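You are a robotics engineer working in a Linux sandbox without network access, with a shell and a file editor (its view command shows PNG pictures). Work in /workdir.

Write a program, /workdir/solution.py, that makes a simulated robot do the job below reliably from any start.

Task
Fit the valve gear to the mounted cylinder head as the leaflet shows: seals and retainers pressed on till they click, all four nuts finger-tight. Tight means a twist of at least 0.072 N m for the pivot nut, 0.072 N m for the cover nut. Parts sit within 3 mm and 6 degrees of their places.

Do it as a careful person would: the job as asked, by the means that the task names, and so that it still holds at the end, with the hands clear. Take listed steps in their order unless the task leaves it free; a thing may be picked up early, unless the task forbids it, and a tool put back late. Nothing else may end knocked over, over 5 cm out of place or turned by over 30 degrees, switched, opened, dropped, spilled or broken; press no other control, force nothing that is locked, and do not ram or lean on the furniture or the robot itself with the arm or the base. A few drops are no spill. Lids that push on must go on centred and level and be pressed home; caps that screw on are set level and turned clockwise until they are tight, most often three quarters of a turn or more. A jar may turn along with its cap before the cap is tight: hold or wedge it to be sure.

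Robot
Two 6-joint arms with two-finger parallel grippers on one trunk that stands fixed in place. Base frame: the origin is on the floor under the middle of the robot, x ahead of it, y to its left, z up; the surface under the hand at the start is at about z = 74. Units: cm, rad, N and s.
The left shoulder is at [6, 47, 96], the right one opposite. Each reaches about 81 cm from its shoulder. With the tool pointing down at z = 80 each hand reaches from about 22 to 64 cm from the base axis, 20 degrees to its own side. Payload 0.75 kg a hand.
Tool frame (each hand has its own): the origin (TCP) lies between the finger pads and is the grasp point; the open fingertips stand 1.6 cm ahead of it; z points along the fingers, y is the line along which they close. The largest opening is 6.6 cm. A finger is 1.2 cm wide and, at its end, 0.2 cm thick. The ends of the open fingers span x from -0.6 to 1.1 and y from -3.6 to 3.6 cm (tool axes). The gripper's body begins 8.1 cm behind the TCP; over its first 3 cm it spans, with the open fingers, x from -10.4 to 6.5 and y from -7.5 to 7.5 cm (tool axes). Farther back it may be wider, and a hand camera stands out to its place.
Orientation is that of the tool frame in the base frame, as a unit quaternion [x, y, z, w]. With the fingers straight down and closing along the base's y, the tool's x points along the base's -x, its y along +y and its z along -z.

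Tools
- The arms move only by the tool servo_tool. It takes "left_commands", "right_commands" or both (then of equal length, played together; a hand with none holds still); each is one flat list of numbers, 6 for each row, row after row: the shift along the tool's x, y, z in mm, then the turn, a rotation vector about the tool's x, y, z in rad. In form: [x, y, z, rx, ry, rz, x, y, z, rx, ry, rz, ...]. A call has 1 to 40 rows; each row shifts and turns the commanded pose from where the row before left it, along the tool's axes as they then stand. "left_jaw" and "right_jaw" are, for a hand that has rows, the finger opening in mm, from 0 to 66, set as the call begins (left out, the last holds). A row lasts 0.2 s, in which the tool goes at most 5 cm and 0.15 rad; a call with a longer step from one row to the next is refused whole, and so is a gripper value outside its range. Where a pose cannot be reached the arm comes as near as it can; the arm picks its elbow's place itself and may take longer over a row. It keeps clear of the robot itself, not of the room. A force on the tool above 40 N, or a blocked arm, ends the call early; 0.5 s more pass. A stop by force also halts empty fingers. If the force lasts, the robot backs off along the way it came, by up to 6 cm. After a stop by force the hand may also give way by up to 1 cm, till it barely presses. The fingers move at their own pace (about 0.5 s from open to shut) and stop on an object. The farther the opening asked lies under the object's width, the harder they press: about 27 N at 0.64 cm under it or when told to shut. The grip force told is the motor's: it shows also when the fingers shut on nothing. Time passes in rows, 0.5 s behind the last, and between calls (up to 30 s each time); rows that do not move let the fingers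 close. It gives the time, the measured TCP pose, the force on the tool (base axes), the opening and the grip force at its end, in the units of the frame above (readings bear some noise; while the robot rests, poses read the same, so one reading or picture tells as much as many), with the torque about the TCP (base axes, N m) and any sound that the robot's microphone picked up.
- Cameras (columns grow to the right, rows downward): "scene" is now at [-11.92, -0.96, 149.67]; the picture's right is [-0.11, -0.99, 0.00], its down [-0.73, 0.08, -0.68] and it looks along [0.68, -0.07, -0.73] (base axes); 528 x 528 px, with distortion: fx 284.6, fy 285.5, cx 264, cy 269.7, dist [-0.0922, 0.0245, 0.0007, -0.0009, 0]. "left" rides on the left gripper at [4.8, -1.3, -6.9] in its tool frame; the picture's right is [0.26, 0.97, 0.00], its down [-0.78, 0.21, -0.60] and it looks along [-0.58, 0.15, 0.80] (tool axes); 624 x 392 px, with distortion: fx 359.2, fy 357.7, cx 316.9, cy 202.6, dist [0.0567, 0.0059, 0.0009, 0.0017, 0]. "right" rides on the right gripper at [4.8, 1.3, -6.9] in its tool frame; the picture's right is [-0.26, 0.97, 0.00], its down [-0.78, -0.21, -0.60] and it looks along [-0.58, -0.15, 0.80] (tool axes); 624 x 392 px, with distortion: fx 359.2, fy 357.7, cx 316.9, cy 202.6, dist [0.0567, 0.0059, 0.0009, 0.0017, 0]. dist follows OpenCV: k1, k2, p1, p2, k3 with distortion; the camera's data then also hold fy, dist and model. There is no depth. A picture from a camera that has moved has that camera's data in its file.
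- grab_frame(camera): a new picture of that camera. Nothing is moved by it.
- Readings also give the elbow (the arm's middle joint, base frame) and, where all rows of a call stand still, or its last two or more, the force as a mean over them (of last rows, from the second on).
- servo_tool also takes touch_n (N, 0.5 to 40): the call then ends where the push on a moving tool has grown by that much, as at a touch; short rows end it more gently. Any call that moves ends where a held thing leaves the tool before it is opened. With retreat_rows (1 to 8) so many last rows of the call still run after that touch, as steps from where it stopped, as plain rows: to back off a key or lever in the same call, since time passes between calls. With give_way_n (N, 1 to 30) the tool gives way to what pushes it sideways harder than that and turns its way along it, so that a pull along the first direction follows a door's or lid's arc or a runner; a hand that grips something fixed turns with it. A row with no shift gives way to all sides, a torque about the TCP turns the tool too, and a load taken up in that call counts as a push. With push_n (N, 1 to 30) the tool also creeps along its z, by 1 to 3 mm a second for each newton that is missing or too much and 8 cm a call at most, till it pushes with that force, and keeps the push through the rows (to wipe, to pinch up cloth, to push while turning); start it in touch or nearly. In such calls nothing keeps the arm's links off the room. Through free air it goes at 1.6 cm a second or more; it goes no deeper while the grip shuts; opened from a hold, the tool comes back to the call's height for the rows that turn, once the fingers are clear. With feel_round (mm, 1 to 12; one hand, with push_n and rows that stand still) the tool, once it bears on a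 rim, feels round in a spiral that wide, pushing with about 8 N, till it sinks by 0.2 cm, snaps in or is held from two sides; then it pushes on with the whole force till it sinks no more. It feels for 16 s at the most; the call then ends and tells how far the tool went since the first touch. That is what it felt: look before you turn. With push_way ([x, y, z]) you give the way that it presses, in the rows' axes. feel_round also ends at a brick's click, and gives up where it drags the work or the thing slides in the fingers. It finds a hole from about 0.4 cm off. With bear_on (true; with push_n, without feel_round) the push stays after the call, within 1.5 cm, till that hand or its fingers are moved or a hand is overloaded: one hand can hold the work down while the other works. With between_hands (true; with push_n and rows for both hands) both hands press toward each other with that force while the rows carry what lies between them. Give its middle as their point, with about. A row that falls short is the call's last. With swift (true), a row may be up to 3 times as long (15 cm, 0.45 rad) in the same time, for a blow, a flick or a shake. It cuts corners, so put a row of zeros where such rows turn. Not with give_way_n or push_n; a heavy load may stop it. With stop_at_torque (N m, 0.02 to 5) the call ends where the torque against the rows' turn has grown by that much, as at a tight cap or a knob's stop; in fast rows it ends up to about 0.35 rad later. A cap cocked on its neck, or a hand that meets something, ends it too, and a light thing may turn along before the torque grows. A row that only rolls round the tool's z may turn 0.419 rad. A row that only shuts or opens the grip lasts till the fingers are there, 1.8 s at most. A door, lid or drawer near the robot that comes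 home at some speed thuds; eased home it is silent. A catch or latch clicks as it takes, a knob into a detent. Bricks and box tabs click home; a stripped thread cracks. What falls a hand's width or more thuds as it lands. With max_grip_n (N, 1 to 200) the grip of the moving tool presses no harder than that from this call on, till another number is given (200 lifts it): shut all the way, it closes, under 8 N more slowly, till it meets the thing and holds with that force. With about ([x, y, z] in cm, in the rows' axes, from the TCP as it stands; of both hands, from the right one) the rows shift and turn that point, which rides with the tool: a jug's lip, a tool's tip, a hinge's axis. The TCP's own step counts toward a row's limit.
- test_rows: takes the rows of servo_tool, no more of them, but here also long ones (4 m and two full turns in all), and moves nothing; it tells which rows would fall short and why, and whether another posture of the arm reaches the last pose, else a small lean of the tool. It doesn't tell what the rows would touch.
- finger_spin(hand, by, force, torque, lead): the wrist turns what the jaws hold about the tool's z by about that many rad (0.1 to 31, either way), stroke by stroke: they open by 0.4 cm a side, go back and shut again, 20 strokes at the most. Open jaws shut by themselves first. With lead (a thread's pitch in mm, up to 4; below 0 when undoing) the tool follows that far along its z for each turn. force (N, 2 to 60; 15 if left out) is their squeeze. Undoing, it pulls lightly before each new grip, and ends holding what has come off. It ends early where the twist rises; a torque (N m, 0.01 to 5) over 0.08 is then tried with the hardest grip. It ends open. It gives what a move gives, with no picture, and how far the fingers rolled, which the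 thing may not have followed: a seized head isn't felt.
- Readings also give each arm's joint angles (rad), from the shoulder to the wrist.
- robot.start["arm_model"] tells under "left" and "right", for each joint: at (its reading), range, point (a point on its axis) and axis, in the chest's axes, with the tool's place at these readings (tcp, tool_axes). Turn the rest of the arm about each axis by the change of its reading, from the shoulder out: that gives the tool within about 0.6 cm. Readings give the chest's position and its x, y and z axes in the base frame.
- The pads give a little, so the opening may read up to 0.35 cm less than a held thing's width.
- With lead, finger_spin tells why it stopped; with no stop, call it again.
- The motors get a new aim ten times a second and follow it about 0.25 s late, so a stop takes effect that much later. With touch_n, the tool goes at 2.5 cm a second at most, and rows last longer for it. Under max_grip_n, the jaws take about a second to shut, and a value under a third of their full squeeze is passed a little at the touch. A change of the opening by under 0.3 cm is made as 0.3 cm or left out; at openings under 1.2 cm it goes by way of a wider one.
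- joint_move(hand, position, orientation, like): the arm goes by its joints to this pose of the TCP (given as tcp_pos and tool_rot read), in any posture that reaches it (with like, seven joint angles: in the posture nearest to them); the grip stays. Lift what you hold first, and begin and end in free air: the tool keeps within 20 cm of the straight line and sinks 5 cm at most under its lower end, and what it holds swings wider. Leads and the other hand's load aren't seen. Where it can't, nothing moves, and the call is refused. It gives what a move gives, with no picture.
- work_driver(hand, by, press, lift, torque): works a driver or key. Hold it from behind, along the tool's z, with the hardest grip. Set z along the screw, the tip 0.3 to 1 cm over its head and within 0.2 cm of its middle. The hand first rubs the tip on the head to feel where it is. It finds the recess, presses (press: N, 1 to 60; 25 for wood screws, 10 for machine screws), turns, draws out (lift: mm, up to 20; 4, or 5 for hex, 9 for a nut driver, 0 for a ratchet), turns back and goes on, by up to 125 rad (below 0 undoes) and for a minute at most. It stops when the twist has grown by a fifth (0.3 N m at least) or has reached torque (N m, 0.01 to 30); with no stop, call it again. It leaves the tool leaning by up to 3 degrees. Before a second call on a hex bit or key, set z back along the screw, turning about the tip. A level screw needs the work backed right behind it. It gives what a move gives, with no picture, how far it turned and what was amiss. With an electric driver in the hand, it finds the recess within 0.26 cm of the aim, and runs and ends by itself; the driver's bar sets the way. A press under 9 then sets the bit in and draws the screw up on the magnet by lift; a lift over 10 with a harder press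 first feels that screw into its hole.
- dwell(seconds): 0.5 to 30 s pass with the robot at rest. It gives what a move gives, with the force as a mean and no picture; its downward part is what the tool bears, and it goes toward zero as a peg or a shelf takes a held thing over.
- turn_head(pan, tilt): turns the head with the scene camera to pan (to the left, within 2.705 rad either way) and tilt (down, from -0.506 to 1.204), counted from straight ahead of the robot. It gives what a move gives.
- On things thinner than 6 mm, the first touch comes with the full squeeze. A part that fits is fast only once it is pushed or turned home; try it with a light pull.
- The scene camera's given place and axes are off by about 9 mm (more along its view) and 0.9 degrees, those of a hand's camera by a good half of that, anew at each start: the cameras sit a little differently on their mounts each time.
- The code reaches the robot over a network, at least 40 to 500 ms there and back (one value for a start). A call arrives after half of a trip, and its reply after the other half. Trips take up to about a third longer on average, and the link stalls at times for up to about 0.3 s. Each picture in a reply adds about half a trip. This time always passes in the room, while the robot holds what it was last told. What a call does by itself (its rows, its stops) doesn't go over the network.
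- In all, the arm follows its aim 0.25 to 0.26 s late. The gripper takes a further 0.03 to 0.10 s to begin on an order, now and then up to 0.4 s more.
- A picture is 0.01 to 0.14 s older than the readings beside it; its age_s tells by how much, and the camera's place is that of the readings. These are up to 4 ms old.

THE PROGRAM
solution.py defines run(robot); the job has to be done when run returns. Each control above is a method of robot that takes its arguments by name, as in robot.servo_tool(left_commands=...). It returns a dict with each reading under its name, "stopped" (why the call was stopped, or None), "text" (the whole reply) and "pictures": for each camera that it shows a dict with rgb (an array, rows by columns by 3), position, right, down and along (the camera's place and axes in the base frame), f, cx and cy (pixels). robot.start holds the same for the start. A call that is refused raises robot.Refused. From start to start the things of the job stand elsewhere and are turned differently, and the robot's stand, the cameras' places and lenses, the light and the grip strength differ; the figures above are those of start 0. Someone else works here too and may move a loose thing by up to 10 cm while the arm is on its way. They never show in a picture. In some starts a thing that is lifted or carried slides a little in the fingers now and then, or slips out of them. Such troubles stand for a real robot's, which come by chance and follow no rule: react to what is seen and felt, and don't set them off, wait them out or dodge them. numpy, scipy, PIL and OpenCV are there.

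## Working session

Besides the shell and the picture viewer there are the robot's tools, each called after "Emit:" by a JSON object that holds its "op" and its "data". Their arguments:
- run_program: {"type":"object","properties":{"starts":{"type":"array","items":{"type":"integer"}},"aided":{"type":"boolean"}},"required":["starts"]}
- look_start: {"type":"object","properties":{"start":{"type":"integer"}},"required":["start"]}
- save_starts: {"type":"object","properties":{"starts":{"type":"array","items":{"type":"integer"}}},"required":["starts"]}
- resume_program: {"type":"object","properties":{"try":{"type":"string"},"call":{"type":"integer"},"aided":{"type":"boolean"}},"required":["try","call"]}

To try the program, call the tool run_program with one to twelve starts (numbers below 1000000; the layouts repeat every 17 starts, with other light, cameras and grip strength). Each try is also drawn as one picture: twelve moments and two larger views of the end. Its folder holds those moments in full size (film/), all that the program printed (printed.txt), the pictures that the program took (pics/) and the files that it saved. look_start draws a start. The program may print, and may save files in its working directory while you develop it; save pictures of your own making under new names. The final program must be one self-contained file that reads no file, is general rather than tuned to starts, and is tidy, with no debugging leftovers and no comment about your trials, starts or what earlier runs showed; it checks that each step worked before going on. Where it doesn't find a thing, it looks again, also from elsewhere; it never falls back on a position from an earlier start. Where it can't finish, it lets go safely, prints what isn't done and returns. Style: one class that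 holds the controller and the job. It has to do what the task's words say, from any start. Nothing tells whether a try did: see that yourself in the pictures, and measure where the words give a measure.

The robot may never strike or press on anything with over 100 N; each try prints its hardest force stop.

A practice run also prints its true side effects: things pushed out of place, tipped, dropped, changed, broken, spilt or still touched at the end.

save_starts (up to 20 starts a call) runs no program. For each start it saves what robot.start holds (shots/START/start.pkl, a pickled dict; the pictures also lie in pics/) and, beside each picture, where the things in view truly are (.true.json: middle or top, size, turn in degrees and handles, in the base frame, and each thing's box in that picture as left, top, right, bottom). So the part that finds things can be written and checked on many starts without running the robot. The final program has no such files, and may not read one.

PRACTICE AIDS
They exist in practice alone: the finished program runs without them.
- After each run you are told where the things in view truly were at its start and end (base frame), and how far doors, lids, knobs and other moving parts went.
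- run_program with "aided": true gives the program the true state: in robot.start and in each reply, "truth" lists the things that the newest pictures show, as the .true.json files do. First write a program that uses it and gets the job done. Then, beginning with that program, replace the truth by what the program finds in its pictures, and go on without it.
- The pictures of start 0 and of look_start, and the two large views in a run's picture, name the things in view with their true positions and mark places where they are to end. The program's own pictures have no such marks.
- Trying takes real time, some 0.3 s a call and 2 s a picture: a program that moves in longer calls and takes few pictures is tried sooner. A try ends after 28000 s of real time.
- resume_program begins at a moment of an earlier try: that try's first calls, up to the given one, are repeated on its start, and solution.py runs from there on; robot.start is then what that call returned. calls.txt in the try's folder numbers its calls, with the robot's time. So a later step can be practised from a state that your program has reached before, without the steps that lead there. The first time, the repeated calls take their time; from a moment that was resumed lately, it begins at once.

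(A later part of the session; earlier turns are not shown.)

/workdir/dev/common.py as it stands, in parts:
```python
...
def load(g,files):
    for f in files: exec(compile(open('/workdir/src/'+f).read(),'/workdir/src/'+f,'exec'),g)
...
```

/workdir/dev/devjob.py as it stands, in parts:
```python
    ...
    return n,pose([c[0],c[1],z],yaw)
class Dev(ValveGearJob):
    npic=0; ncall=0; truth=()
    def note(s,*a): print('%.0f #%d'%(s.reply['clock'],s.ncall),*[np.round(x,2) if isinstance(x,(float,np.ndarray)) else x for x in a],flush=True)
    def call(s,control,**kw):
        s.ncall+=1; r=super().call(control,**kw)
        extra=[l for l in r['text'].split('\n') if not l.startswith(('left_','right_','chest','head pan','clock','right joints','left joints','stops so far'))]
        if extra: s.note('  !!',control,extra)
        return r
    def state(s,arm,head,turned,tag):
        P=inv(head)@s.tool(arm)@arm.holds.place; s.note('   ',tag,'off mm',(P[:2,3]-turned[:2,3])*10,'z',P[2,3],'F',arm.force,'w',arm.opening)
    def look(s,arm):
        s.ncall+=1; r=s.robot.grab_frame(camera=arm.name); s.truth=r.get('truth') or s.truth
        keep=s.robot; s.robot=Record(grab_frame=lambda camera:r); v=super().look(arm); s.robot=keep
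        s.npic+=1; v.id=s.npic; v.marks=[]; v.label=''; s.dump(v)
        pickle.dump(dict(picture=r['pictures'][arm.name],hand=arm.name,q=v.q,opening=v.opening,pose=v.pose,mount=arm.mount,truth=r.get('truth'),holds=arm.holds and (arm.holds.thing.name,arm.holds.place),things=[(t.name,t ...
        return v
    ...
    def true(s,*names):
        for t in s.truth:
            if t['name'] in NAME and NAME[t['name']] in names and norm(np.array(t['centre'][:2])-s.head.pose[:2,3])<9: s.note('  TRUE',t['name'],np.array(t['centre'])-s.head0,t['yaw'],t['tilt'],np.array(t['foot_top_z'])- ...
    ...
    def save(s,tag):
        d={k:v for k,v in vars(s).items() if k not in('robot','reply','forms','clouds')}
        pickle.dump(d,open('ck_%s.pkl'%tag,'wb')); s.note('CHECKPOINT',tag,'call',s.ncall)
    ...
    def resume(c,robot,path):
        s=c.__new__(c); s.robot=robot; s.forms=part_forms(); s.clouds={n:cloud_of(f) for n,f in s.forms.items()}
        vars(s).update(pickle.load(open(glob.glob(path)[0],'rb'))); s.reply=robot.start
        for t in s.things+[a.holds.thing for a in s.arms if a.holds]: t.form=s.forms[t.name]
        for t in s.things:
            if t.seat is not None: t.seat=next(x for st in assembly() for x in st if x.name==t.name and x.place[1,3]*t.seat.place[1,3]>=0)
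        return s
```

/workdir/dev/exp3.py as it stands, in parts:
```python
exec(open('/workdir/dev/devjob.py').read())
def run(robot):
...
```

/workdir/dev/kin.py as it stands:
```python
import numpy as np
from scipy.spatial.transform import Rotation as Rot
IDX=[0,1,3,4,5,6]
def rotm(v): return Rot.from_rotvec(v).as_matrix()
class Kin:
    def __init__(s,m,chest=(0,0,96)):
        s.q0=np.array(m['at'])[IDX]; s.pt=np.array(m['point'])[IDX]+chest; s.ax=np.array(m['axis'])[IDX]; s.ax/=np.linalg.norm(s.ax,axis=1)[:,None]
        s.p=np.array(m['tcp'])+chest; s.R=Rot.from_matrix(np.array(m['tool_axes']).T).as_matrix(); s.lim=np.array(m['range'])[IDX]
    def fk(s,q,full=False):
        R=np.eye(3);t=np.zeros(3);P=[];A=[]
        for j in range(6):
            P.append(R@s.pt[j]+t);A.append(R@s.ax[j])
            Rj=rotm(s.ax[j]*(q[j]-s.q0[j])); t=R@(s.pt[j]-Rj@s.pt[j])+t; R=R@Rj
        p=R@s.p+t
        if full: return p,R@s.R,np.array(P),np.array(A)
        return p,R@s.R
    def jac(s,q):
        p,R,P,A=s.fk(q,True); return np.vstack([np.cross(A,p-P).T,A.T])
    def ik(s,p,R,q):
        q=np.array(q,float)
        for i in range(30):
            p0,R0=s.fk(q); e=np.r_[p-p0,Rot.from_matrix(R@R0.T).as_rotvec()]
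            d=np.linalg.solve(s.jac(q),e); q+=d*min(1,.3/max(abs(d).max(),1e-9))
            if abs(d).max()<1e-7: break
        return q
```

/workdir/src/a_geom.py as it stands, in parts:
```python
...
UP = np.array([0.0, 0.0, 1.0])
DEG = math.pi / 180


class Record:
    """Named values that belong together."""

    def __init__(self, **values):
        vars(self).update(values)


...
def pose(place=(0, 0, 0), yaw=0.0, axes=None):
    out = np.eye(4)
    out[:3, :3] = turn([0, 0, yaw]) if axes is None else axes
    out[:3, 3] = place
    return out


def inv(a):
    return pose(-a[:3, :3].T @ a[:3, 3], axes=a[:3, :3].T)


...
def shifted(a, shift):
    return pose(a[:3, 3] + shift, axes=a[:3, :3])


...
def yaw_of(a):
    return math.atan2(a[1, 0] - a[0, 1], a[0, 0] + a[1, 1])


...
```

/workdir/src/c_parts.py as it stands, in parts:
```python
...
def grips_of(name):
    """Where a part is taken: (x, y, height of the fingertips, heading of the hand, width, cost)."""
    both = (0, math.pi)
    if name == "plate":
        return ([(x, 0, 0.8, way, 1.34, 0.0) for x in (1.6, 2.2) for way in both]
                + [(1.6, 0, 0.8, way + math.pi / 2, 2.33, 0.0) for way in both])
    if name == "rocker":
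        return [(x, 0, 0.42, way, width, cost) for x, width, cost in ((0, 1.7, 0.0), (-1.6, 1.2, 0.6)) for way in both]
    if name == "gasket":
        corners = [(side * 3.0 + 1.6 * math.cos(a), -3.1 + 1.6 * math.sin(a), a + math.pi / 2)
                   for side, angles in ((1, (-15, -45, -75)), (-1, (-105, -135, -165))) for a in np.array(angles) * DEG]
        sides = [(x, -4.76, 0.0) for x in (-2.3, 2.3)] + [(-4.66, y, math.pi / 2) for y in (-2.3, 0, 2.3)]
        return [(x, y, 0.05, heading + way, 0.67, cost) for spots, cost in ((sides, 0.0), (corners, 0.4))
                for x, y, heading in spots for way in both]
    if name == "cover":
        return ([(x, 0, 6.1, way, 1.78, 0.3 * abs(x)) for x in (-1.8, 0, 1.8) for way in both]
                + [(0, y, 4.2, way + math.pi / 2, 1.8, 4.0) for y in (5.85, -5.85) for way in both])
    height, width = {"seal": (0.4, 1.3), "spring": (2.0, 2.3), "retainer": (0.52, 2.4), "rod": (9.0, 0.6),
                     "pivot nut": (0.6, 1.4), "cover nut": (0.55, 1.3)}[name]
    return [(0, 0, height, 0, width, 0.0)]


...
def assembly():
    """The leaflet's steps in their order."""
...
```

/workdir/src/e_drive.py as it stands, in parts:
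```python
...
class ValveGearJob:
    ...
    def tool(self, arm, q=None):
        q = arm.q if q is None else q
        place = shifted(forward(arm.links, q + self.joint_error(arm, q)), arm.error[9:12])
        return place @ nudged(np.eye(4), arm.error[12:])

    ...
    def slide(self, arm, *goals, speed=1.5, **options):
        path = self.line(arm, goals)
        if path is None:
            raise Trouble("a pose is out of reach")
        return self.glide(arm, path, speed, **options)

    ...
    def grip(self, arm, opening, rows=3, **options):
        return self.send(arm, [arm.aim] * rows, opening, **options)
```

Emit:
{"op": "resume_program", "data": {"try": "009_start0", "call": 219, "aided": true}}

```text
start 0: the program crashed; ended at 408 s after 13 calls; force stops 0; side effects: vg pivot2 is still touched; picture: runs/010_start0/film.png
truly, at the start (base frame, cm): valve spring middle [29.8, 29.0, 75.5], turned 35.0 degrees; push rod middle [35.5, 21.0, 79.8], turned -90.0 degrees; rocker arm middle [25.1, -30.4, 74.5], turned 128.0 degrees; valve spring middle [39.3, -17.7, 75.5], turned -2.0 degrees; push rod middle [35.5, 17.0, 79.8], turned -90.0 degrees; rocker arm middle [32.1, -10.5, 74.5], turned -69.0 degrees; guide plate middle [32.9, -32.7, 74.8], turned 180.0 degrees; cork gasket middle [47.6, -27.0, 74.6], turned -92.0 degrees; rocker cover middle [45.6, 18.8, 77.5], turned 89.0 degrees; stem seal middle [36.9, 26.8, 74.4], turned 13.0 degrees; spring retainer middle [30.5, 2.7, 74.4], turned -173.0 degrees; spring retainer middle [24.7, -36.7, 74.4], turned -62.0 degrees; pivot nut middle [51.7, 8.1, 74.6], turned 44.0 degrees; pivot nut middle [30.3, 20.6, 74.6], turned -176.0 degrees; cover nut middle [55.9, -16.1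, 74.5], turned -88.0 degrees; cover nut middle [40.4, 7.4, 74.5], turned 50.0 degrees
truly, at the end (base frame, cm): valve spring middle [42.8, -0.8, 83.9], turned -145.0 degrees; push rod middle [35.5, 21.0, 79.8], turned -90.0 degrees; rocker arm middle [25.1, -30.4, 74.5], turned 128.0 degrees; valve spring middle [42.8, -5.2, 83.9], turned 158.0 degrees; push rod middle [35.5, 17.0, 79.8], turned -90.0 degrees; rocker arm middle [32.1, -10.5, 74.5], turned -69.0 degrees; guide plate middle [32.9, -32.7, 74.8], turned 180.0 degrees; cork gasket middle [47.6, -27.0, 74.6], turned -92.0 degrees; rocker cover middle [45.7, 18.7, 77.5], turned 89.0 degrees; spring retainer middle [42.8, -0.8, 85.7], turned 76.0 degrees; spring retainer middle [42.8, -5.2, 85.6], turned 120.0 degrees; pivot nut middle [30.3, 20.8, 74.6], turned -176.0 degrees; cover nut middle [55.9, -16.1, 74.5], turned -88.0 degrees; cover nut middle [40.4, 7.4, 74.5], turned 50.0 degrees; steel plate middle [32.5, 50.0, 74.9], turned -90.0 degrees; clutch hub middle [48.5, 48.8, 76.1], turned -90.0 degrees
384 #219 PLAN pivot nut [30.3 20.6] left t20 A c4.1 at[0. 0.] h4>-60 
395 #222   v55 pivot nut score 0.89 len 61 sur 1.0 mm [-10.1   1.8   0.9] deg [0.3 0.5 0.6]
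395 #222 moved
395 #222 PLAN pivot nut [29.34 20.79] left t20 A c4.1 at[0. 0.] h5>-60 
397 #224   v56 pivot nut score 0.92 len 65 sur 0.7 mm [ 0.5  0.4 -0. ] deg [ 0.9 -0.3  0.1]
399 #226   v57 pivot nut score 0.91 len 89 sur 0.8 mm [-0.9  0.2  0.9] deg [ 0.3 -0.3 -0.5]
408 #232 gripped pivot nut 1.52 27.5
Traceback (most recent call last):
  File "solution.py", line 8, in run
    r=J.pick(thing,plan); J.note(r)
  File "job", line 598, in pick
ValueError: The truth value of an array with more than one element is ambiguous. Use a.any() or a.all()
```

```bash
cd /workdir && python - <<'E'
p='src/a_geom.py'; s=open(p).read()
s=s.replace("from types import SimpleNamespace as Record\n","")
s=s.replace('''DEG = math.pi / 180
''','''DEG = math.pi / 180


class Record:
    """Named values that belong together."""

    def __init__(self, **values):
        vars(self).update(values)
''')
open(p,'w').write(s)
import cv2,numpy as np
ims=[cv2.resize(cv2.imread('runs/010_start0/v%03d.jpg'%i)[330:784,400:850],None,fx=1.5,fy=1.5) for i in (56,57)]
cv2.imwrite('/workdir/dev/a.png',np.hstack(ims))
E
grep -n "nut" dev/partfit.py dev/pfit.py | head
```

```text
dev/partfit.py:29:def pnut(g):
dev/partfit.py:31:def cnut(g):
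dev/partfit.py:41: 'pnut':(pnut,dict(R=.81,h=1.2,r=.42),[23,24,25,26],(30.3,20.6),['R']),
dev/partfit.py:42: 'cnut':(cnut,dict(R=.75,z=.18,h=1,r=.42,F=.9),[10,13],(55.9,-16.1),['F']),
dev/partfit.py:47:    yaws={'plate':12,'rocker':24,'gasket':2,'cover':2,'pnut':1,'cnut':1,'rods':2}.get(name,1)
dev/partfit.py:49:        starts=[pose([*xy,74+dz+(.4 if name=='gasket' else 0)],a) for dz in(-.8,0,.8) for a in (np.arange(yaws)*2*np.pi/yaws if 'nut' not in name else np.radians([0,15,30,45]))]
dev/partfit.py:50:        f=max((fit(v,S,p,[1,1,1,.03 if name!='gasket' else .08,.03,.2],reach=8) for p in sweep(v,S,starts,60 if name not in('seal','pnut','cnut') else 36,keep=8)),key=lambda f:f.score*min(f.length,30))
```

View /workdir/dev/a.png

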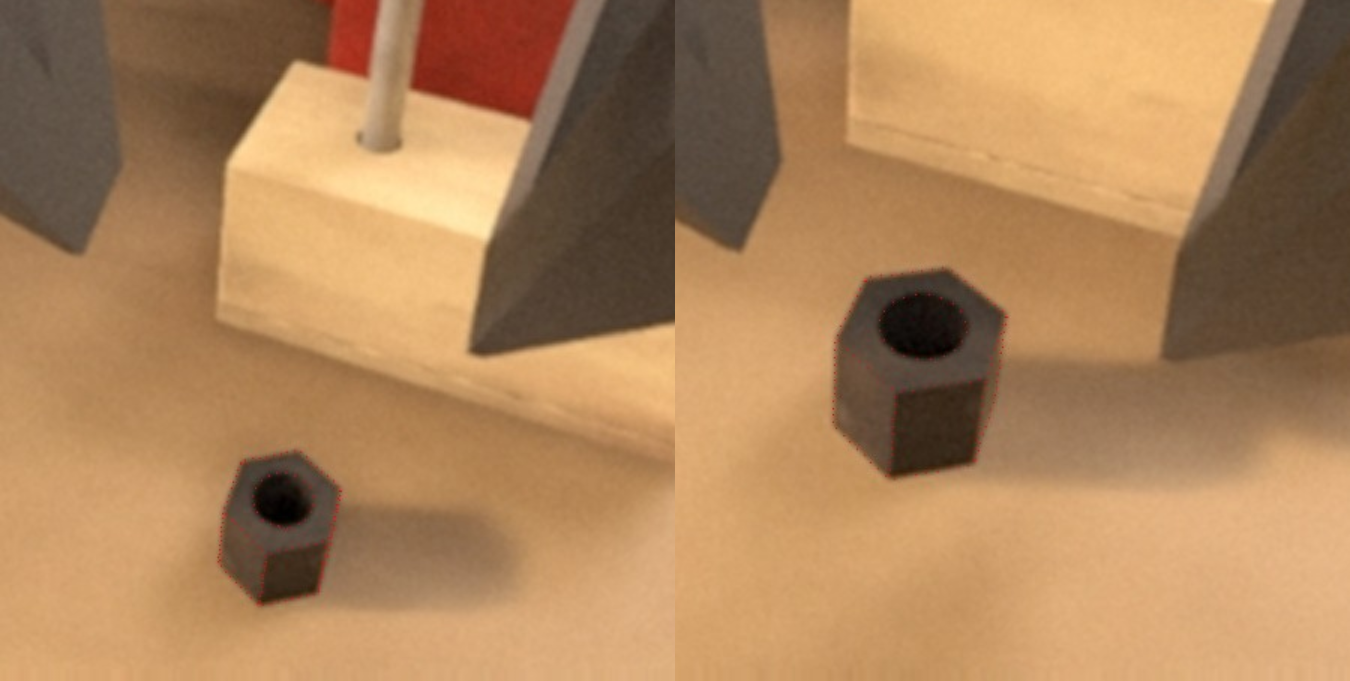

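```bash
cd /workdir && python - <<'E'
p='src/c_parts.py'; s=open(p).read()
s=s.replace("return [(0, 0, height, 0, width, 0.0)]","return [(0, 0, height, 30 * DEG, width, 0.0)]")
open(p,'w').write(s)
p='dev/devjob.py'; s=open(p).read()
s=s.replace("vars(s).update(pickle.load(open(glob.glob(path)[0],'rb')))","vars(s).update(Loader(open(glob.glob(path)[0],'rb')).load())")
s=s.replace("class Dev(ValveGearJob):","""class Loader(pickle.Unpickler):
    def find_class(s,m,n): return Record if n in('SimpleNamespace','Record') else super().find_class(m,n)
import types; sys.modules['rec']=types.ModuleType('rec'); sys.modules['rec'].Record=Record; Record.__module__='rec'
class Dev(ValveGearJob):""")
open(p,'w').write(s)
E
cp dev/exp3.py solution.py
```

```text
(no output)
```

Emit:
{"op": "resume_program", "data": {"try": "009_start0", "call": 219, "aided": true}}

```text
start 0: the program crashed; ended at 424 s after 27 calls; force stops 0; side effects: vg pivot2 is still touched; picture: runs/011_start0/film.png
truly, at the start (base frame, cm): valve spring middle [29.8, 29.0, 75.5], turned 35.0 degrees; push rod middle [35.5, 21.0, 79.8], turned -90.0 degrees; rocker arm middle [25.1, -30.4, 74.5], turned 128.0 degrees; valve spring middle [39.3, -17.7, 75.5], turned -2.0 degrees; push rod middle [35.5, 17.0, 79.8], turned -90.0 degrees; rocker arm middle [32.1, -10.5, 74.5], turned -69.0 degrees; guide plate middle [32.9, -32.7, 74.8], turned 180.0 degrees; cork gasket middle [47.6, -27.0, 74.6], turned -92.0 degrees; rocker cover middle [45.6, 18.8, 77.5], turned 89.0 degrees; stem seal middle [36.9, 26.8, 74.4], turned 13.0 degrees; spring retainer middle [30.5, 2.7, 74.4], turned -173.0 degrees; spring retainer middle [24.7, -36.7, 74.4], turned -62.0 degrees; pivot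 nut middle [51.7, 8.1, 74.6], turned 44.0 degrees; pivot nut middle [30.3, 20.6, 74.6], turned -176.0 degrees; cover nut middle [55.9, -16.1, 74.5], turned -88.0 degrees; cover nut middle [40.4, 7.4, 74.5], turned 50.0 degrees
truly, at the end (base frame, cm): valve spring middle [42.8, -0.8, 83.9], turned -145.0 degrees; push rod middle [35.5, 21.0, 79.8], turned -90.0 degrees; rocker arm middle [25.1, -30.4, 74.5], turned 128.0 degrees; valve spring middle [42.8, -5.2, 83.9], turned 158.0 degrees; push rod middle [35.5, 17.0, 79.8], turned -90.0 degrees; rocker arm middle [32.1, -10.5, 74.5], turned -69.0 degrees; guide plate middle [32.9, -32.7, 74.8], turned 180.0 degrees; cork gasket middle [47.6, -27.0, 74.6], turned -92.0 degrees; rocker cover middle [45.7, 18.7, 77.5], turned 89.0 degrees; spring retainer middle [42.8, -0.8, 85.7], turned 76.0 degrees; spring retainer middle [42.8, -5.2, 85.6], turned 120.0 degrees; pivot nut middle [51.7, 8.1, 74.6], turned 44.0 degrees; pivot nut middle [45.5, -0.8, 88.4], turned 134.0 degrees; cover nut middle [55.9, -16.1, 74.5], turned -88.0 degrees; cover nut middle [40.4, 7.4, 74.5], turned 50.0 degrees; valve gear leaflet middle [71.3, 3.8, 87.3], turned -93.0 degrees
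384 #219 PLAN pivot nut [30.3 20.6] left t20 A c3.8 at[0. 0.] h34>-60 
395 #222   v55 pivot nut score 0.88 len 68 sur 1.0 mm [-10.1   2.4  -0.4] deg [-0.3 -0.5 -0.7]
395 #222 moved
395 #222 PLAN pivot nut [29.28 20.82] left t20 A c3.8 at[0. 0.] h33>-60 
397 #224   v56 pivot nut score 0.92 len 64 sur 0.5 mm [ 0.7  0.3 -0.6] deg [ 0.3 -0.4  0.6]
399 #226   v57 pivot nut score 0.87 len 88 sur 0.7 mm [-0.2  0.1  0.6] deg [ 0.  -0.4  0.4]
404 #229 gripped pivot nut 1.33 27.4
406 #230 held
410 #232   v58 pivot nut score 0.84 len 65 sur 0.9 mm [-0.2  0.2  0.6] deg [-0.3 -0.7 -0. ]
410 #232   v58 head score 0.79 len 563 sur 1.3 mm [0.9 0.1 0.7] deg [0.2 0.1 0.1]
412 #234   v59 pivot nut score 0.86 len 65 sur 0.1 mm [-0.1  0.   0.1] deg [ 0. -0. -0.]
412 #234   v59 head score 0.77 len 581 sur 0.8 mm [ 0.6 -0.2 -0.1] deg [0.1 0.  0. ]
420 #242   TRUE pivot nut [ 0.5  2.3 14.6] 134.0 1 [14.  15.2]
422 #243     z 14.0 off mm [0.32 0.02] z 14.04 F [-6.4  7.1 -1.3] w 1.33
422 #244   TRUE pivot nut [ 0.5  2.2 14.8] 134.0 0 [14.1 15.4]
423 #245     z 13.8 off mm [ 0.23 -0.29] z 13.67 F [ 3.9 -6.1  9.5] w 1.33
423 #246   TRUE pivot nut [ 0.5  2.2 14.4] 134.0 0 [13.8 15. ]
Traceback (most recent call last):
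  File "solution.py", line 21, in run
    J.save('on')
    ~~~~~~^^^^^^
  File "<string>", line 71, in save
AttributeError: Can't get local object 'run.<locals>.<lambda>'
```

```bash
cd /workdir && sed -i "s/if k not in('robot','reply','forms','clouds')}/if k not in('robot','reply','forms','clouds') and not callable(v)}/" dev/devjob.py && cp dev/exp3.py solution.py
```

```text
(no output)
```

Emit:
{"op": "resume_program", "data": {"try": "009_start0", "call": 219, "aided": true}}

```text
start 0: the program ran to its end; ended at 608 s after 123 calls; force stops 0; side effects: vg pivot2 is still touched; picture: runs/012_start0/film.png
truly, at the start (base frame, cm): valve spring middle [29.8, 29.0, 75.5], turned 35.0 degrees; push rod middle [35.5, 21.0, 79.8], turned -90.0 degrees; rocker arm middle [25.1, -30.4, 74.5], turned 128.0 degrees; valve spring middle [39.3, -17.7, 75.5], turned -2.0 degrees; push rod middle [35.5, 17.0, 79.8], turned -90.0 degrees; rocker arm middle [32.1, -10.5, 74.5], turned -69.0 degrees; guide plate middle [32.9, -32.7, 74.8], turned 180.0 degrees; cork gasket middle [47.6, -27.0, 74.6], turned -92.0 degrees; rocker cover middle [45.6, 18.8, 77.5], turned 89.0 degrees; stem seal middle [36.9, 26.8, 74.4], turned 13.0 degrees; spring retainer middle [30.5, 2.7, 74.4], turned -173.0 degrees; spring retainer middle [24.7, -36.7, 74.4], turned -62.0 degrees; pivot nut middle [51.7, 8.1, 74.6], turned 44.0 degrees; pivot nut middle [30.3, 20.6, 74.6], turned -176.0 degrees; cover nut middle [55.9, -16.1, 74.5], turned -88.0 degrees; cover nut middle [40.4, 7.4, 74.5], turned 50.0 degrees
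truly, at the end (base frame, cm): valve spring middle [42.8, -0.8, 83.9], turned -145.0 degrees; push rod middle [35.5, 21.0, 79.8], turned -90.0 degrees; rocker arm middle [25.1, -30.4, 74.5], turned 128.0 degrees; valve spring middle [42.8, -5.2, 83.9], turned 158.0 degrees; push rod middle [35.5, 17.0, 79.8], turned -90.0 degrees; rocker arm middle [32.1, -10.5, 74.5], turned -69.0 degrees; guide plate middle [32.9, -32.7, 74.8], turned 180.0 degrees; cork gasket middle [47.6, -27.0, 74.6], turned -92.0 degrees; rocker cover middle [45.7, 18.7, 77.5], turned 89.0 degrees; stem seal middle [42.8, -5.2, 83.4], turned -159.0 degrees; spring retainer middle [42.8, -0.8, 85.7], turned 76.0 degrees; spring retainer middle [42.8, -5.2, 85.6], turned 120.0 degrees; pivot nut middle [45.5, -0.8, 88.1], turned 13.0 degrees; cover nut middle [55.9, -16.1, 74.5], turned -88.0 degrees; cover nut middle [40.4, 7.4, 74.5], turned 50.0 degrees; valve gear leaflet middle [71.3, 3.8, 87.3], turned -93.0 degrees
2 14.3] 134.0 0 [13.7 14.9]
504 #289     regrip off mm [ 0.85 -0.33] z 13.68 F [-3.64  6.22  0.57] w 1.36
506 #290     turn -30 off mm [ 0.52 -0.55] z 13.72 F [  7.9 -10.8  -2.2] w 1.36
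509 #291     turn -60 off mm [ 0.41 -0.72] z 13.69 F [-5.5  6.2  0.4] w 1.36
511 #293   TRUE pivot nut [ 0.5  2.2 14.3] 73.0 0 [13.7 14.9]
517 #295     regrip off mm [ 1.19 -0.43] z 13.68 F [-4.7   7.11  0.41] w 1.36
519 #296     turn -30 off mm [ 0.89 -0.78] z 13.74 F [  9.4 -12.2  -2.4] w 1.36
522 #297     turn -60 off mm [ 0.42 -1.24] z 13.7 F [-3.1  3.8  0. ] w 1.36
523 #299   TRUE pivot nut [ 0.5  2.2 14.2] 14.0 0 [13.6 14.8]
529 #301     regrip off mm [-0.07 -0.29] z 13.6 F [-0.51  0.62  4.87] w 1.33
531 #302     turn -30 off mm [-0.09  0.13] z 13.66 F [  8.2 -10.   -1. ] w 1.33
534 #303     turn -60 off mm [0.18 0.29] z 13.62 F [-6.9  8.4 -0.3] w 1.33
535 #305   TRUE pivot nut [ 0.5  2.2 14.2] -46.0 0 [13.6 14.8]
543 #309     regrip off mm [ 0.47 -0.03] z 13.53 F [-1.19  0.11  5.35] w 1.33
545 #310     turn -30 off mm [ 0.05 -0.16] z 13.58 F [ 6.4 -9.1 -3. ] w 1.33
548 #311     turn -60 off mm [ 0.41 -0.28] z 13.54 F [-7.6  8.4 -0.2] w 1.33
550 #313   TRUE pivot nut [ 0.5  2.2 14.2] -106.0 0 [13.6 14.8]
556 #316     regrip off mm [-1.77  0.58] z 13.34 F [-0.79  1.4   2.31] w 1.33
559 #317     turn -30 off mm [-1.08  1.26] z 13.41 F [ 4.4 -6.8  0.1] w 1.33
561 #318     turn -60 off mm [-0.05  1.57] z 13.37 F [-10.9  11.9   0.8] w 1.33
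563 #320   TRUE pivot nut [ 0.5  2.2 14.2] -167.0 0 [13.6 14.8]
570 #323     regrip off mm [ 0.01 -0.16] z 13.6 F [-2.62  3.82  2.1 ] w 1.33
572 #324     turn -30 off mm [ 0.25 -0.09] z 13.64 F [  8.1 -10.3   0. ] w 1.33
575 #325     turn -60 off mm [0.18 0.01] z 13.63 F [-2.4  2.5  0.4] w 1.33
577 #327   TRUE pivot nut [ 0.5  2.2 14.1] 133.0 0 [13.5 14.7]
582 #329     regrip off mm [ 0.65 -0.15] z 13.6 F [-3.36  5.42  1.03] w 1.33
585 #330     turn -30 off mm [ 0.33 -0.39] z 13.63 F [ 8.3 -9.9 -0.1] w 1.33
587 #331     turn -60 off mm [ 0.48 -0.44] z 13.6 F [-7.   6.4  0.4] w 1.33
589 #333   TRUE pivot nut [ 0.5  2.2 14.1] 73.0 0 [13.5 14.7]
594 #335     regrip off mm [-0.38 -0.03] z 13.47 F [-3.65  5.72  3.09] w 1.33
597 #336     turn -30 off mm [-0.12  0.28] z 13.51 F [ 6.  -7.5 -0.1] w 1.33
599 #337     turn -60 off mm [0.01 0.31] z 13.47 F [-8.   9.   0.4] w 1.33
601 #339   TRUE pivot nut [ 0.5  2.2 14.1] 13.0 0 [13.5 14.7]
608 #342     regrip off mm [ 0.32 -0.18] z 13.8 F [ 4.68 -7.05 -0.27] w 1.33
608 #342 CHECKPOINT end call 342
```

```bash
cd /workdir && tail -n +12 runs/012_start0/printed.txt | cut -c1-130
```

```text
414 #236   v59 head score 0.75 len 601 sur 0.9 mm [ 0.5 -0.4  0.3] deg [ 0.1  0.1 -0. ]
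418 #240   TRUE pivot nut [ 0.5  2.2 14.9] 134.0 1 [14.3 15.6]
420 #241     z 14.0 off mm [-0.05 -0.13] z 14.27 F [ 6.  -9.6 -1. ] w 1.33
420 #242   TRUE pivot nut [ 0.5  2.2 15. ] 134.0 1 [14.4 15.6]
421 #243     z 13.8 off mm [-0.23  0.32] z 14.07 F [  6.3 -10.6   0.3] w 1.33
421 #244   TRUE pivot nut [ 0.4  2.3 14.7] 134.0 1 [14.1 15.3]
423 #245     z 13.6 off mm [-0.04 -0.07] z 13.66 F [ 0.6 -1.4  4.1] w 1.33
423 #246   TRUE pivot nut [ 0.5  2.2 14.4] 134.0 0 [13.8 15. ]
425 #247     z 13.4 off mm [ 0.2  -0.14] z 13.65 F [ 1.2 -4.  12.6] w 1.33
425 #248   TRUE pivot nut [ 0.5  2.2 14.4] 134.0 0 [13.8 15. ]
425 #248 CHECKPOINT on call 248
428 #249     turn -30 off mm [ 0.2  -0.12] z 13.72 F [ 6.7 -8.9  0.4] w 1.33
430 #250     turn -60 off mm [ 0.31 -0.16] z 13.69 F [-8.4  9.3  0.8] w 1.33
432 #252   TRUE pivot nut [ 0.5  2.2 14.4] 74.0 0 [13.8 15. ]
439 #256     regrip off mm [ 0.25 -0.27] z 13.74 F [-3.6   6.13  0.22] w 1.36
442 #257     turn -30 off mm [ 0.39 -0.39] z 13.79 F [ 2.8 -4.8 -5.6] w 1.36
444 #258     turn -60 off mm [ 0.47 -0.52] z 13.74 F [-6.4  6.6  0. ] w 1.36
446 #260   TRUE pivot nut [ 0.5  2.2 14.4] 14.0 0 [13.8 15. ]
452 #262     regrip off mm [ 1.41 -0.26] z 13.64 F [-3.84  6.58  0.03] w 1.36
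454 #263     turn -30 off mm [ 0.93 -0.87] z 13.7 F [  9.7 -12.2  -1.3] w 1.36
456 #264     turn -60 off mm [ 0.41 -1.32] z 13.66 F [-5.7  3.8  0.1] w 1.36
458 #266   TRUE pivot nut [ 0.5  2.2 14.3] -46.0 0 [13.7 14.9]
464 #268     regrip off mm [-0.03 -0.09] z 13.7 F [-4.07  6.72  0.48] w 1.36
466 #269     turn -30 off mm [ 0.06 -0.03] z 13.78 F [  6.8 -10.6  -0.8] w 1.33
469 #270     turn -60 off mm [ 0.25 -0.04] z 13.72 F [-7.6  8.   0.5] w 1.36
470 #272   TRUE pivot nut [ 0.5  2.2 14.3] -106.0 0 [13.7 14.9]
476 #274     regrip off mm [-0.35 -0.14] z 13.74 F [-5.1   7.83  0.19] w 1.33
478 #275     turn -30 off mm [-0.2   0.31] z 13.8 F [ 5.5 -7.8 -1.2] w 1.33
481 #276     turn -60 off mm [0.1  0.39] z 13.76 F [-8.9 10.2  1.3] w 1.33
483 #278   TRUE pivot nut [ 0.5  2.2 14.3] -166.0 0 [13.7 14.9]
492 #283     regrip off mm [ 0.99 -0.44] z 13.59 F [-1.68  0.83  6.06] w 1.36
494 #284     turn -30 off mm [ 0.45 -0.68] z 13.64 F [ 3.9 -7.7 -2.9] w 1.36
497 #285     turn -60 off mm [ 0.57 -0.84] z 13.6 F [-3.4  4.6  1.1] w 1.36
498 #287   TRUE pivot nut [ 0.5  2.2 14.3] 134.0 0 [13.7 14.9]
504 #289     regrip off mm [ 0.85 -0.33] z 13.68 F [-3.64  6.22  0.57] w 1.36
506 #290     turn -30 off mm [ 0.52 -0.55] z 13.72 F [  7.9 -10.8  -2.2] w 1.36
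509 #291     turn -60 off mm [ 0.41 -0.72] z 13.69 F [-5.5  6.2  0.4] w 1.36
511 #293   TRUE pivot nut [ 0.5  2.2 14.3] 73.0 0 [13.7 14.9]
517 #295     regrip off mm [ 1.19 -0.43] z 13.68 F [-4.7   7.11  0.41] w 1.36
519 #296     turn -30 off mm [ 0.89 -0.78] z 13.74 F [  9.4 -12.2  -2.4] w 1.36
522 #297     turn -60 off mm [ 0.42 -1.24] z 13.7 F [-3.1  3.8  0. ] w 1.36
523 #299   TRUE pivot nut [ 0.5  2.2 14.2] 14.0 0 [13.6 14.8]
529 #301     regrip off mm [-0.07 -0.29] z 13.6 F [-0.51  0.62  4.87] w 1.33
531 #302     turn -30 off mm [-0.09  0.13] z 13.66 F [  8.2 -10.   -1. ] w 1.33
534 #303     turn -60 off mm [0.18 0.29] z 13.62 F [-6.9  8.4 -0.3] w 1.33
535 #305   TRUE pivot nut [ 0.5  2.2 14.2] -46.0 0 [13.6 14.8]
543 #309     regrip off mm [ 0.47 -0.03] z 13.53 F [-1.19  0.11  5.35] w 1.33
545 #310     turn -30 off mm [ 0.05 -0.16] z 13.58 F [ 6.4 -9.1 -3. ] w 1.33
548 #311     turn -60 off mm [ 0.41 -0.28] z 13.54 F [-7.6  8.4 -0.2] w 1.33
550 #313   TRUE pivot nut [ 0.5  2.2 14.2] -106.0 0 [13.6 14.8]
556 #316     regrip off mm [-1.77  0.58] z 13.34 F [-0.79  1.4   2.31] w 1.33
559 #317     turn -30 off mm [-1.08  1.26] z 13.41 F [ 4.4 -6.8  0.1] w 1.33
561 #318     turn -60 off mm [-0.05  1.57] z 13.37 F [-10.9  11.9   0.8] w 1.33
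563 #320   TRUE pivot nut [ 0.5  2.2 14.2] -167.0 0 [13.6 14.8]
570 #323     regrip off mm [ 0.01 -0.16] z 13.6 F [-2.62  3.82  2.1 ] w 1.33
572 #324     turn -30 off mm [ 0.25 -0.09] z 13.64 F [  8.1 -10.3   0. ] w 1.33
575 #325     turn -60 off mm [0.18 0.01] z 13.63 F [-2.4  2.5  0.4] w 1.33
577 #327   TRUE pivot nut [ 0.5  2.2 14.1] 133.0 0 [13.5 14.7]
582 #329     regrip off mm [ 0.65 -0.15] z 13.6 F [-3.36  5.42  1.03] w 1.33
585 #330     turn -30 off mm [ 0.33 -0.39] z 13.63 F [ 8.3 -9.9 -0.1] w 1.33
587 #331     turn -60 off mm [ 0.48 -0.44] z 13.6 F [-7.   6.4  0.4] w 1.33
589 #333   TRUE pivot nut [ 0.5  2.2 14.1] 73.0 0 [13.5 14.7]
594 #335     regrip off mm [-0.38 -0.03] z 13.47 F [-3.65  5.72  3.09] w 1.33
597 #336     turn -30 off mm [-0.12  0.28] z 13.51 F [ 6.  -7.5 -0.1] w 1.33
599 #337     turn -60 off mm [0.01 0.31] z 13.47 F [-8.   9.   0.4] w 1.33
601 #339   TRUE pivot nut [ 0.5  2.2 14.1] 13.0 0 [13.5 14.7]
608 #342     regrip off mm [ 0.32 -0.18] z 13.8 F [ 4.68 -7.05 -0.27] w 1.33
608 #342 CHECKPOINT end call 342
```

```bash
cd /workdir && tail -2 runs/012_start0/calls.txt && cat > dev/exp4.py <<'E'
exec(open('/workdir/dev/devjob.py').read())
def run(robot):
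    J=Dev.resume(robot,'/workdir/runs/012*/ck_end.pkl'); spot=assembly()[6][0]; arm=J.arms[0]; held=arm.holds
    head=J.head.pose; turned=inv(head)@J.tool(arm)@held.place; turned=pose(spot.place[:3,3],yaw_of(turned))
    goal=lambda z,a=0:head@shifted(turned,[0,0,z-turned[2,3]])@pose(yaw=a*DEG)@inv(held.place)
    z=13.45; g=10
    def arc(a,b): return [goal(z,x) for x in np.linspace(a,b,int(abs(b-a)/8)+2)[1:]]
    for k in range(34):
        w=[arm.opening]
        for a,b in((0,-25),(-25,-60)):
            J.slide(arm,*arc(a,b),speed=4,free=False); w.append(arm.opening)
        J.grip(arm,2.3,2); J.slide(arm,*arc(-60,0),speed=4)
        if k%2 or max(w)>1.41:
            J.look(arm); J.true('pivot nut')
            z=[t for t in J.truth if t['name']=='pivot nut' and abs(t['centre'][1]+.8)<2][0]['foot_top_z'][0]-74-.05
        J.grip(arm,0,5,max_grip_n=g); J.state(arm,head,turned,'w %s g %.1f'%(np.round(w,2),arm.squeeze))
        if max(w)>1.41:
            g+=5
            if g>36: break
    J.save('end')
E
cp dev/exp4.py solution.py
```

```text
341 605.4 s servo_tool
342 607.6 s servo_tool
```

Emit:
{"op": "resume_program", "data": {"try": "012_start0", "call": 342, "aided": true}}

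```text
start 0: the program ran to its end; ended at 937 s after 162 calls; force stops 0; side effects: vg pivot2 is still touched; picture: runs/013_start0/film.png
truly, at the start (base frame, cm): valve spring middle [29.8, 29.0, 75.5], turned 35.0 degrees; push rod middle [35.5, 21.0, 79.8], turned -90.0 degrees; rocker arm middle [25.1, -30.4, 74.5], turned 128.0 degrees; valve spring middle [39.3, -17.7, 75.5], turned -2.0 degrees; push rod middle [35.5, 17.0, 79.8], turned -90.0 degrees; rocker arm middle [32.1, -10.5, 74.5], turned -69.0 degrees; guide plate middle [32.9, -32.7, 74.8], turned 180.0 degrees; cork gasket middle [47.6, -27.0, 74.6], turned -92.0 degrees; rocker cover middle [45.6, 18.8, 77.5], turned 89.0 degrees; stem seal middle [36.9, 26.8, 74.4], turned 13.0 degrees; spring retainer middle [30.5, 2.7, 74.4], turned -173.0 degrees; spring retainer middle [24.7, -36.7, 74.4], turned -62.0 degrees; pivot nut middle [51.7, 8.1, 74.6], turned 44.0 degrees; pivot nut middle [30.3, 20.6, 74.6], turned -176.0 degrees; cover nut middle [55.9, -16.1, 74.5], turned -88.0 degrees; cover nut middle [40.4, 7.4, 74.5], turned 50.0 degrees
truly, at the end (base frame, cm): valve spring middle [42.8, -0.8, 83.9], turned -145.0 degrees; push rod middle [35.5, 21.0, 79.8], turned -90.0 degrees; rocker arm middle [25.1, -30.4, 74.5], turned 128.0 degrees; valve spring middle [42.8, -5.2, 83.9], turned 158.0 degrees; push rod middle [35.5, 17.0, 79.8], turned -90.0 degrees; rocker arm middle [32.1, -10.5, 74.5], turned -69.0 degrees; guide plate middle [32.9, -32.7, 74.8], turned 180.0 degrees; cork gasket middle [47.6, -27.0, 74.6], turned -92.0 degrees; rocker cover middle [45.7, 18.7, 77.5], turned 89.0 degrees; spring retainer middle [42.8, -0.8, 85.7],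 turned 76.0 degrees; spring retainer middle [42.8, -5.2, 85.6], turned 120.0 degrees; pivot nut middle [51.7, 8.1, 74.6], turned 44.0 degrees; pivot nut middle [45.5, -0.8, 87.6], turned 134.0 degrees; cover nut middle [55.9, -16.1, 74.5], turned -88.0 degrees; cover nut middle [40.4, 7.4, 74.5], turned 50.0 degrees; valve gear leaflet middle [71.3, 3.8, 87.3], turned -93.0 degrees
 1.36] g 8.2 off mm [ 1.08 -0.48] z 13.14 F [-1.3   1.91  3.38] w 1.36
801 #435     w [1.36 1.36 1.36] g 8.7 off mm [ 1.22 -0.6 ] z 13.13 F [-0.6   2.15  1.85] w 1.36
810 #440   TRUE pivot nut [ 0.5  2.2 13.7] 14.0 0 [13.1 14.3]
812 #441     w [1.36 1.36 1.36] g 7.6 off mm [ 0.73 -0.36] z 13.18 F [-2.03  3.33  2.95] w 1.36
824 #446     w [1.36 1.36 1.36] g 7.9 off mm [ 0.08 -0.25] z 12.96 F [-3.61  5.8   1.16] w 1.36
832 #451   TRUE pivot nut [ 0.5  2.2 13.7] -106.0 0 [13.1 14.3]
835 #452     w [1.36 1.36 1.36] g 8.4 off mm [ 0.2  -0.48] z 13.05 F [-4.03  6.33  1.11] w 1.36
846 #457     w [1.36 1.36 1.36] g 8.2 off mm [-0.08 -0.41] z 13.06 F [-3.07  4.06  2.79] w 1.36
855 #462   TRUE pivot nut [ 0.5  2.2 13.6] 136.0 0 [13.  14.2]
858 #463     w [1.36 1.36 1.36] g 9.4 off mm [ 1.02 -0.53] z 12.87 F [-2.25  3.36  2.39] w 1.4
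861 #464   !! servo_tool ['stopped in row 5 (left hand): the arm was blocked (hand on something outside); the commanded pose is now the measured one']
863 #465   !! servo_tool ['stopped in row 4 (left hand): the arm was blocked (hand on something outside); the commanded pose is now the measured one']
866 #467   !! servo_tool ['stopped in row 4 (left hand): the arm was blocked (hand on something outside); the commanded pose is now the measured one']
866 #468   TRUE pivot nut [ 0.5  2.2 13.7] 134.0 0 [13.  14.3]
869 #469     w [1.4  1.48 1.48] g 8.5 off mm [ 0.42 -0.73] z 13.01 F [-0.61  0.22  1.73] w 1.52
871 #470   !! servo_tool ['stopped in row 5 (left hand): the held thing left the tool; the commanded pose is now the measured one']
878 #474   TRUE pivot nut [ 0.5  2.2 13.6] 134.0 0 [13.  14.2]
881 #475     w [1.52 0.04 0.04] g 21.9 off mm [ 3.01 -4.45] z 14.64 F [-4.37  6.87 -0.35] w 0.0
892 #480     w [0. 0. 0.] g 16.9 off mm [ 1.25 -0.55] z 12.97 F [-1.22  1.37  4.77] w 1.33
900 #485   TRUE pivot nut [ 0.5  2.2 13.6] 134.0 0 [13.  14.2]
903 #486     w [1.33 1.52 1.36] g 17.6 off mm [ 0.07 -0.32] z 13.0 F [-2.82  4.9   1.73] w 1.33
912 #491   TRUE pivot nut [ 0.5  2.2 13.6] 134.0 0 [13.  14.2]
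915 #492     w [1.33 1.52 1.33] g 27.3 off mm [ 0.17 -0.2 ] z 12.94 F [-4.1   7.32 -0.11] w 1.33
923 #497   TRUE pivot nut [ 0.5  2.2 13.6] 134.0 0 [13.  14.2]
926 #498     w [1.33 1.48 1.33] g 26.8 off mm [ 1.33 -0.69] z 13.0 F [-4.54  7.45 -0.09] w 1.33
934 #503   TRUE pivot nut [ 0.5  2.2 13.6] 134.0 0 [13.  14.2]
937 #504     w [1.33 1.48 1.33] g 27.3 off mm [-0.92  0.19] z 13.02 F [-3.33  4.85  3.09] w 1.33
937 #504 CHECKPOINT end call 504
```

```bash
cd /workdir && head -30 runs/013_start0/printed.txt | cut -c1-130
```

```text
619 #347     w [1.33 1.33 1.33] g 7.4 off mm [ 0.8  -0.51] z 13.43 F [-1.99  3.1   2.25] w 1.36
628 #352   TRUE pivot nut [ 0.5  2.2 14.1] -106.0 0 [13.5 14.7]
631 #353     w [1.36 1.36 1.36] g 8.0 off mm [-0.37 -0.09] z 13.54 F [-3.5   5.1   1.26] w 1.36
642 #358     w [1.36 1.36 1.36] g 7.7 off mm [-0.16 -0.37] z 13.48 F [-3.75  5.69  2.03] w 1.36
650 #363   TRUE pivot nut [ 0.5  2.2 14. ] 134.0 0 [13.4 14.6]
653 #364     w [1.36 1.36 1.36] g 7.8 off mm [ 0.62 -0.55] z 13.31 F [-3.83  6.47  0.07] w 1.36
664 #369     w [1.36 1.36 1.36] g 8.0 off mm [ 0.5  -0.23] z 13.44 F [-1.21  2.26  2.2 ] w 1.36
673 #374   TRUE pivot nut [ 0.5  2.2 14. ] 14.0 0 [13.4 14.6]
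676 #375     w [1.36 1.36 1.36] g 7.5 off mm [-0.36 -0.22] z 13.36 F [-4.45  7.27  0.3 ] w 1.36
687 #380     w [1.36 1.36 1.36] g 8.3 off mm [ 0.59 -0.6 ] z 13.23 F [-2.58  4.63  1.45] w 1.36
696 #385   TRUE pivot nut [ 0.5  2.2 13.9] -106.0 0 [13.3 14.5]
699 #386     w [1.36 1.36 1.36] g 7.6 off mm [ 0.23 -0.46] z 13.38 F [-1.13  2.43  1.78] w 1.36
710 #391     w [1.36 1.36 1.36] g 9.0 off mm [ 0.63 -0.39] z 13.17 F [-2.65  4.12  2.13] w 1.4
718 #396   TRUE pivot nut [ 0.5  2.2 13.9] 134.0 0 [13.3 14.5]
721 #397     w [1.4  1.36 1.36] g 8.2 off mm [ 0.19 -0.48] z 13.17 F [-4.01  6.78  0.93] w 1.36
732 #402     w [1.36 1.36 1.36] g 7.9 off mm [ 0.99 -0.67] z 13.02 F [-1.61  3.1   1.63] w 1.36
741 #407   TRUE pivot nut [ 0.5  2.2 13.9] 14.0 0 [13.3 14.5]
744 #408     w [1.36 1.36 1.36] g 8.0 off mm [ 1.23 -0.59] z 13.25 F [-0.95  2.79  1.35] w 1.36
755 #413     w [1.36 1.36 1.36] g 8.2 off mm [-0.12 -0.17] z 13.26 F [-3.46  5.65  1.67] w 1.36
764 #418   TRUE pivot nut [ 0.5  2.2 13.8] -106.0 0 [13.2 14.4]
767 #419     w [1.36 1.36 1.36] g 7.9 off mm [-0.09 -0.18] z 13.18 F [-3.42  4.75  2.57] w 1.36
778 #424     w [1.36 1.36 1.36] g 7.7 off mm [ 0.65 -0.26] z 12.99 F [-1.64  3.45  0.98] w 1.36
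787 #429   TRUE pivot nut [ 0.5  2.2 13.8] 134.0 0 [13.2 14.4]
790 #430     w [1.36 1.36 1.36] g 8.2 off mm [ 1.08 -0.48] z 13.14 F [-1.3   1.91  3.38] w 1.36
801 #435     w [1.36 1.36 1.36] g 8.7 off mm [ 1.22 -0.6 ] z 13.13 F [-0.6   2.15  1.85] w 1.36
810 #440   TRUE pivot nut [ 0.5  2.2 13.7] 14.0 0 [13.1 14.3]
812 #441     w [1.36 1.36 1.36] g 7.6 off mm [ 0.73 -0.36] z 13.18 F [-2.03  3.33  2.95] w 1.36
824 #446     w [1.36 1.36 1.36] g 7.9 off mm [ 0.08 -0.25] z 12.96 F [-3.61  5.8   1.16] w 1.36
832 #451   TRUE pivot nut [ 0.5  2.2 13.7] -106.0 0 [13.1 14.3]
835 #452     w [1.36 1.36 1.36] g 8.4 off mm [ 0.2  -0.48] z 13.05 F [-4.03  6.33  1.11] w 1.36
```

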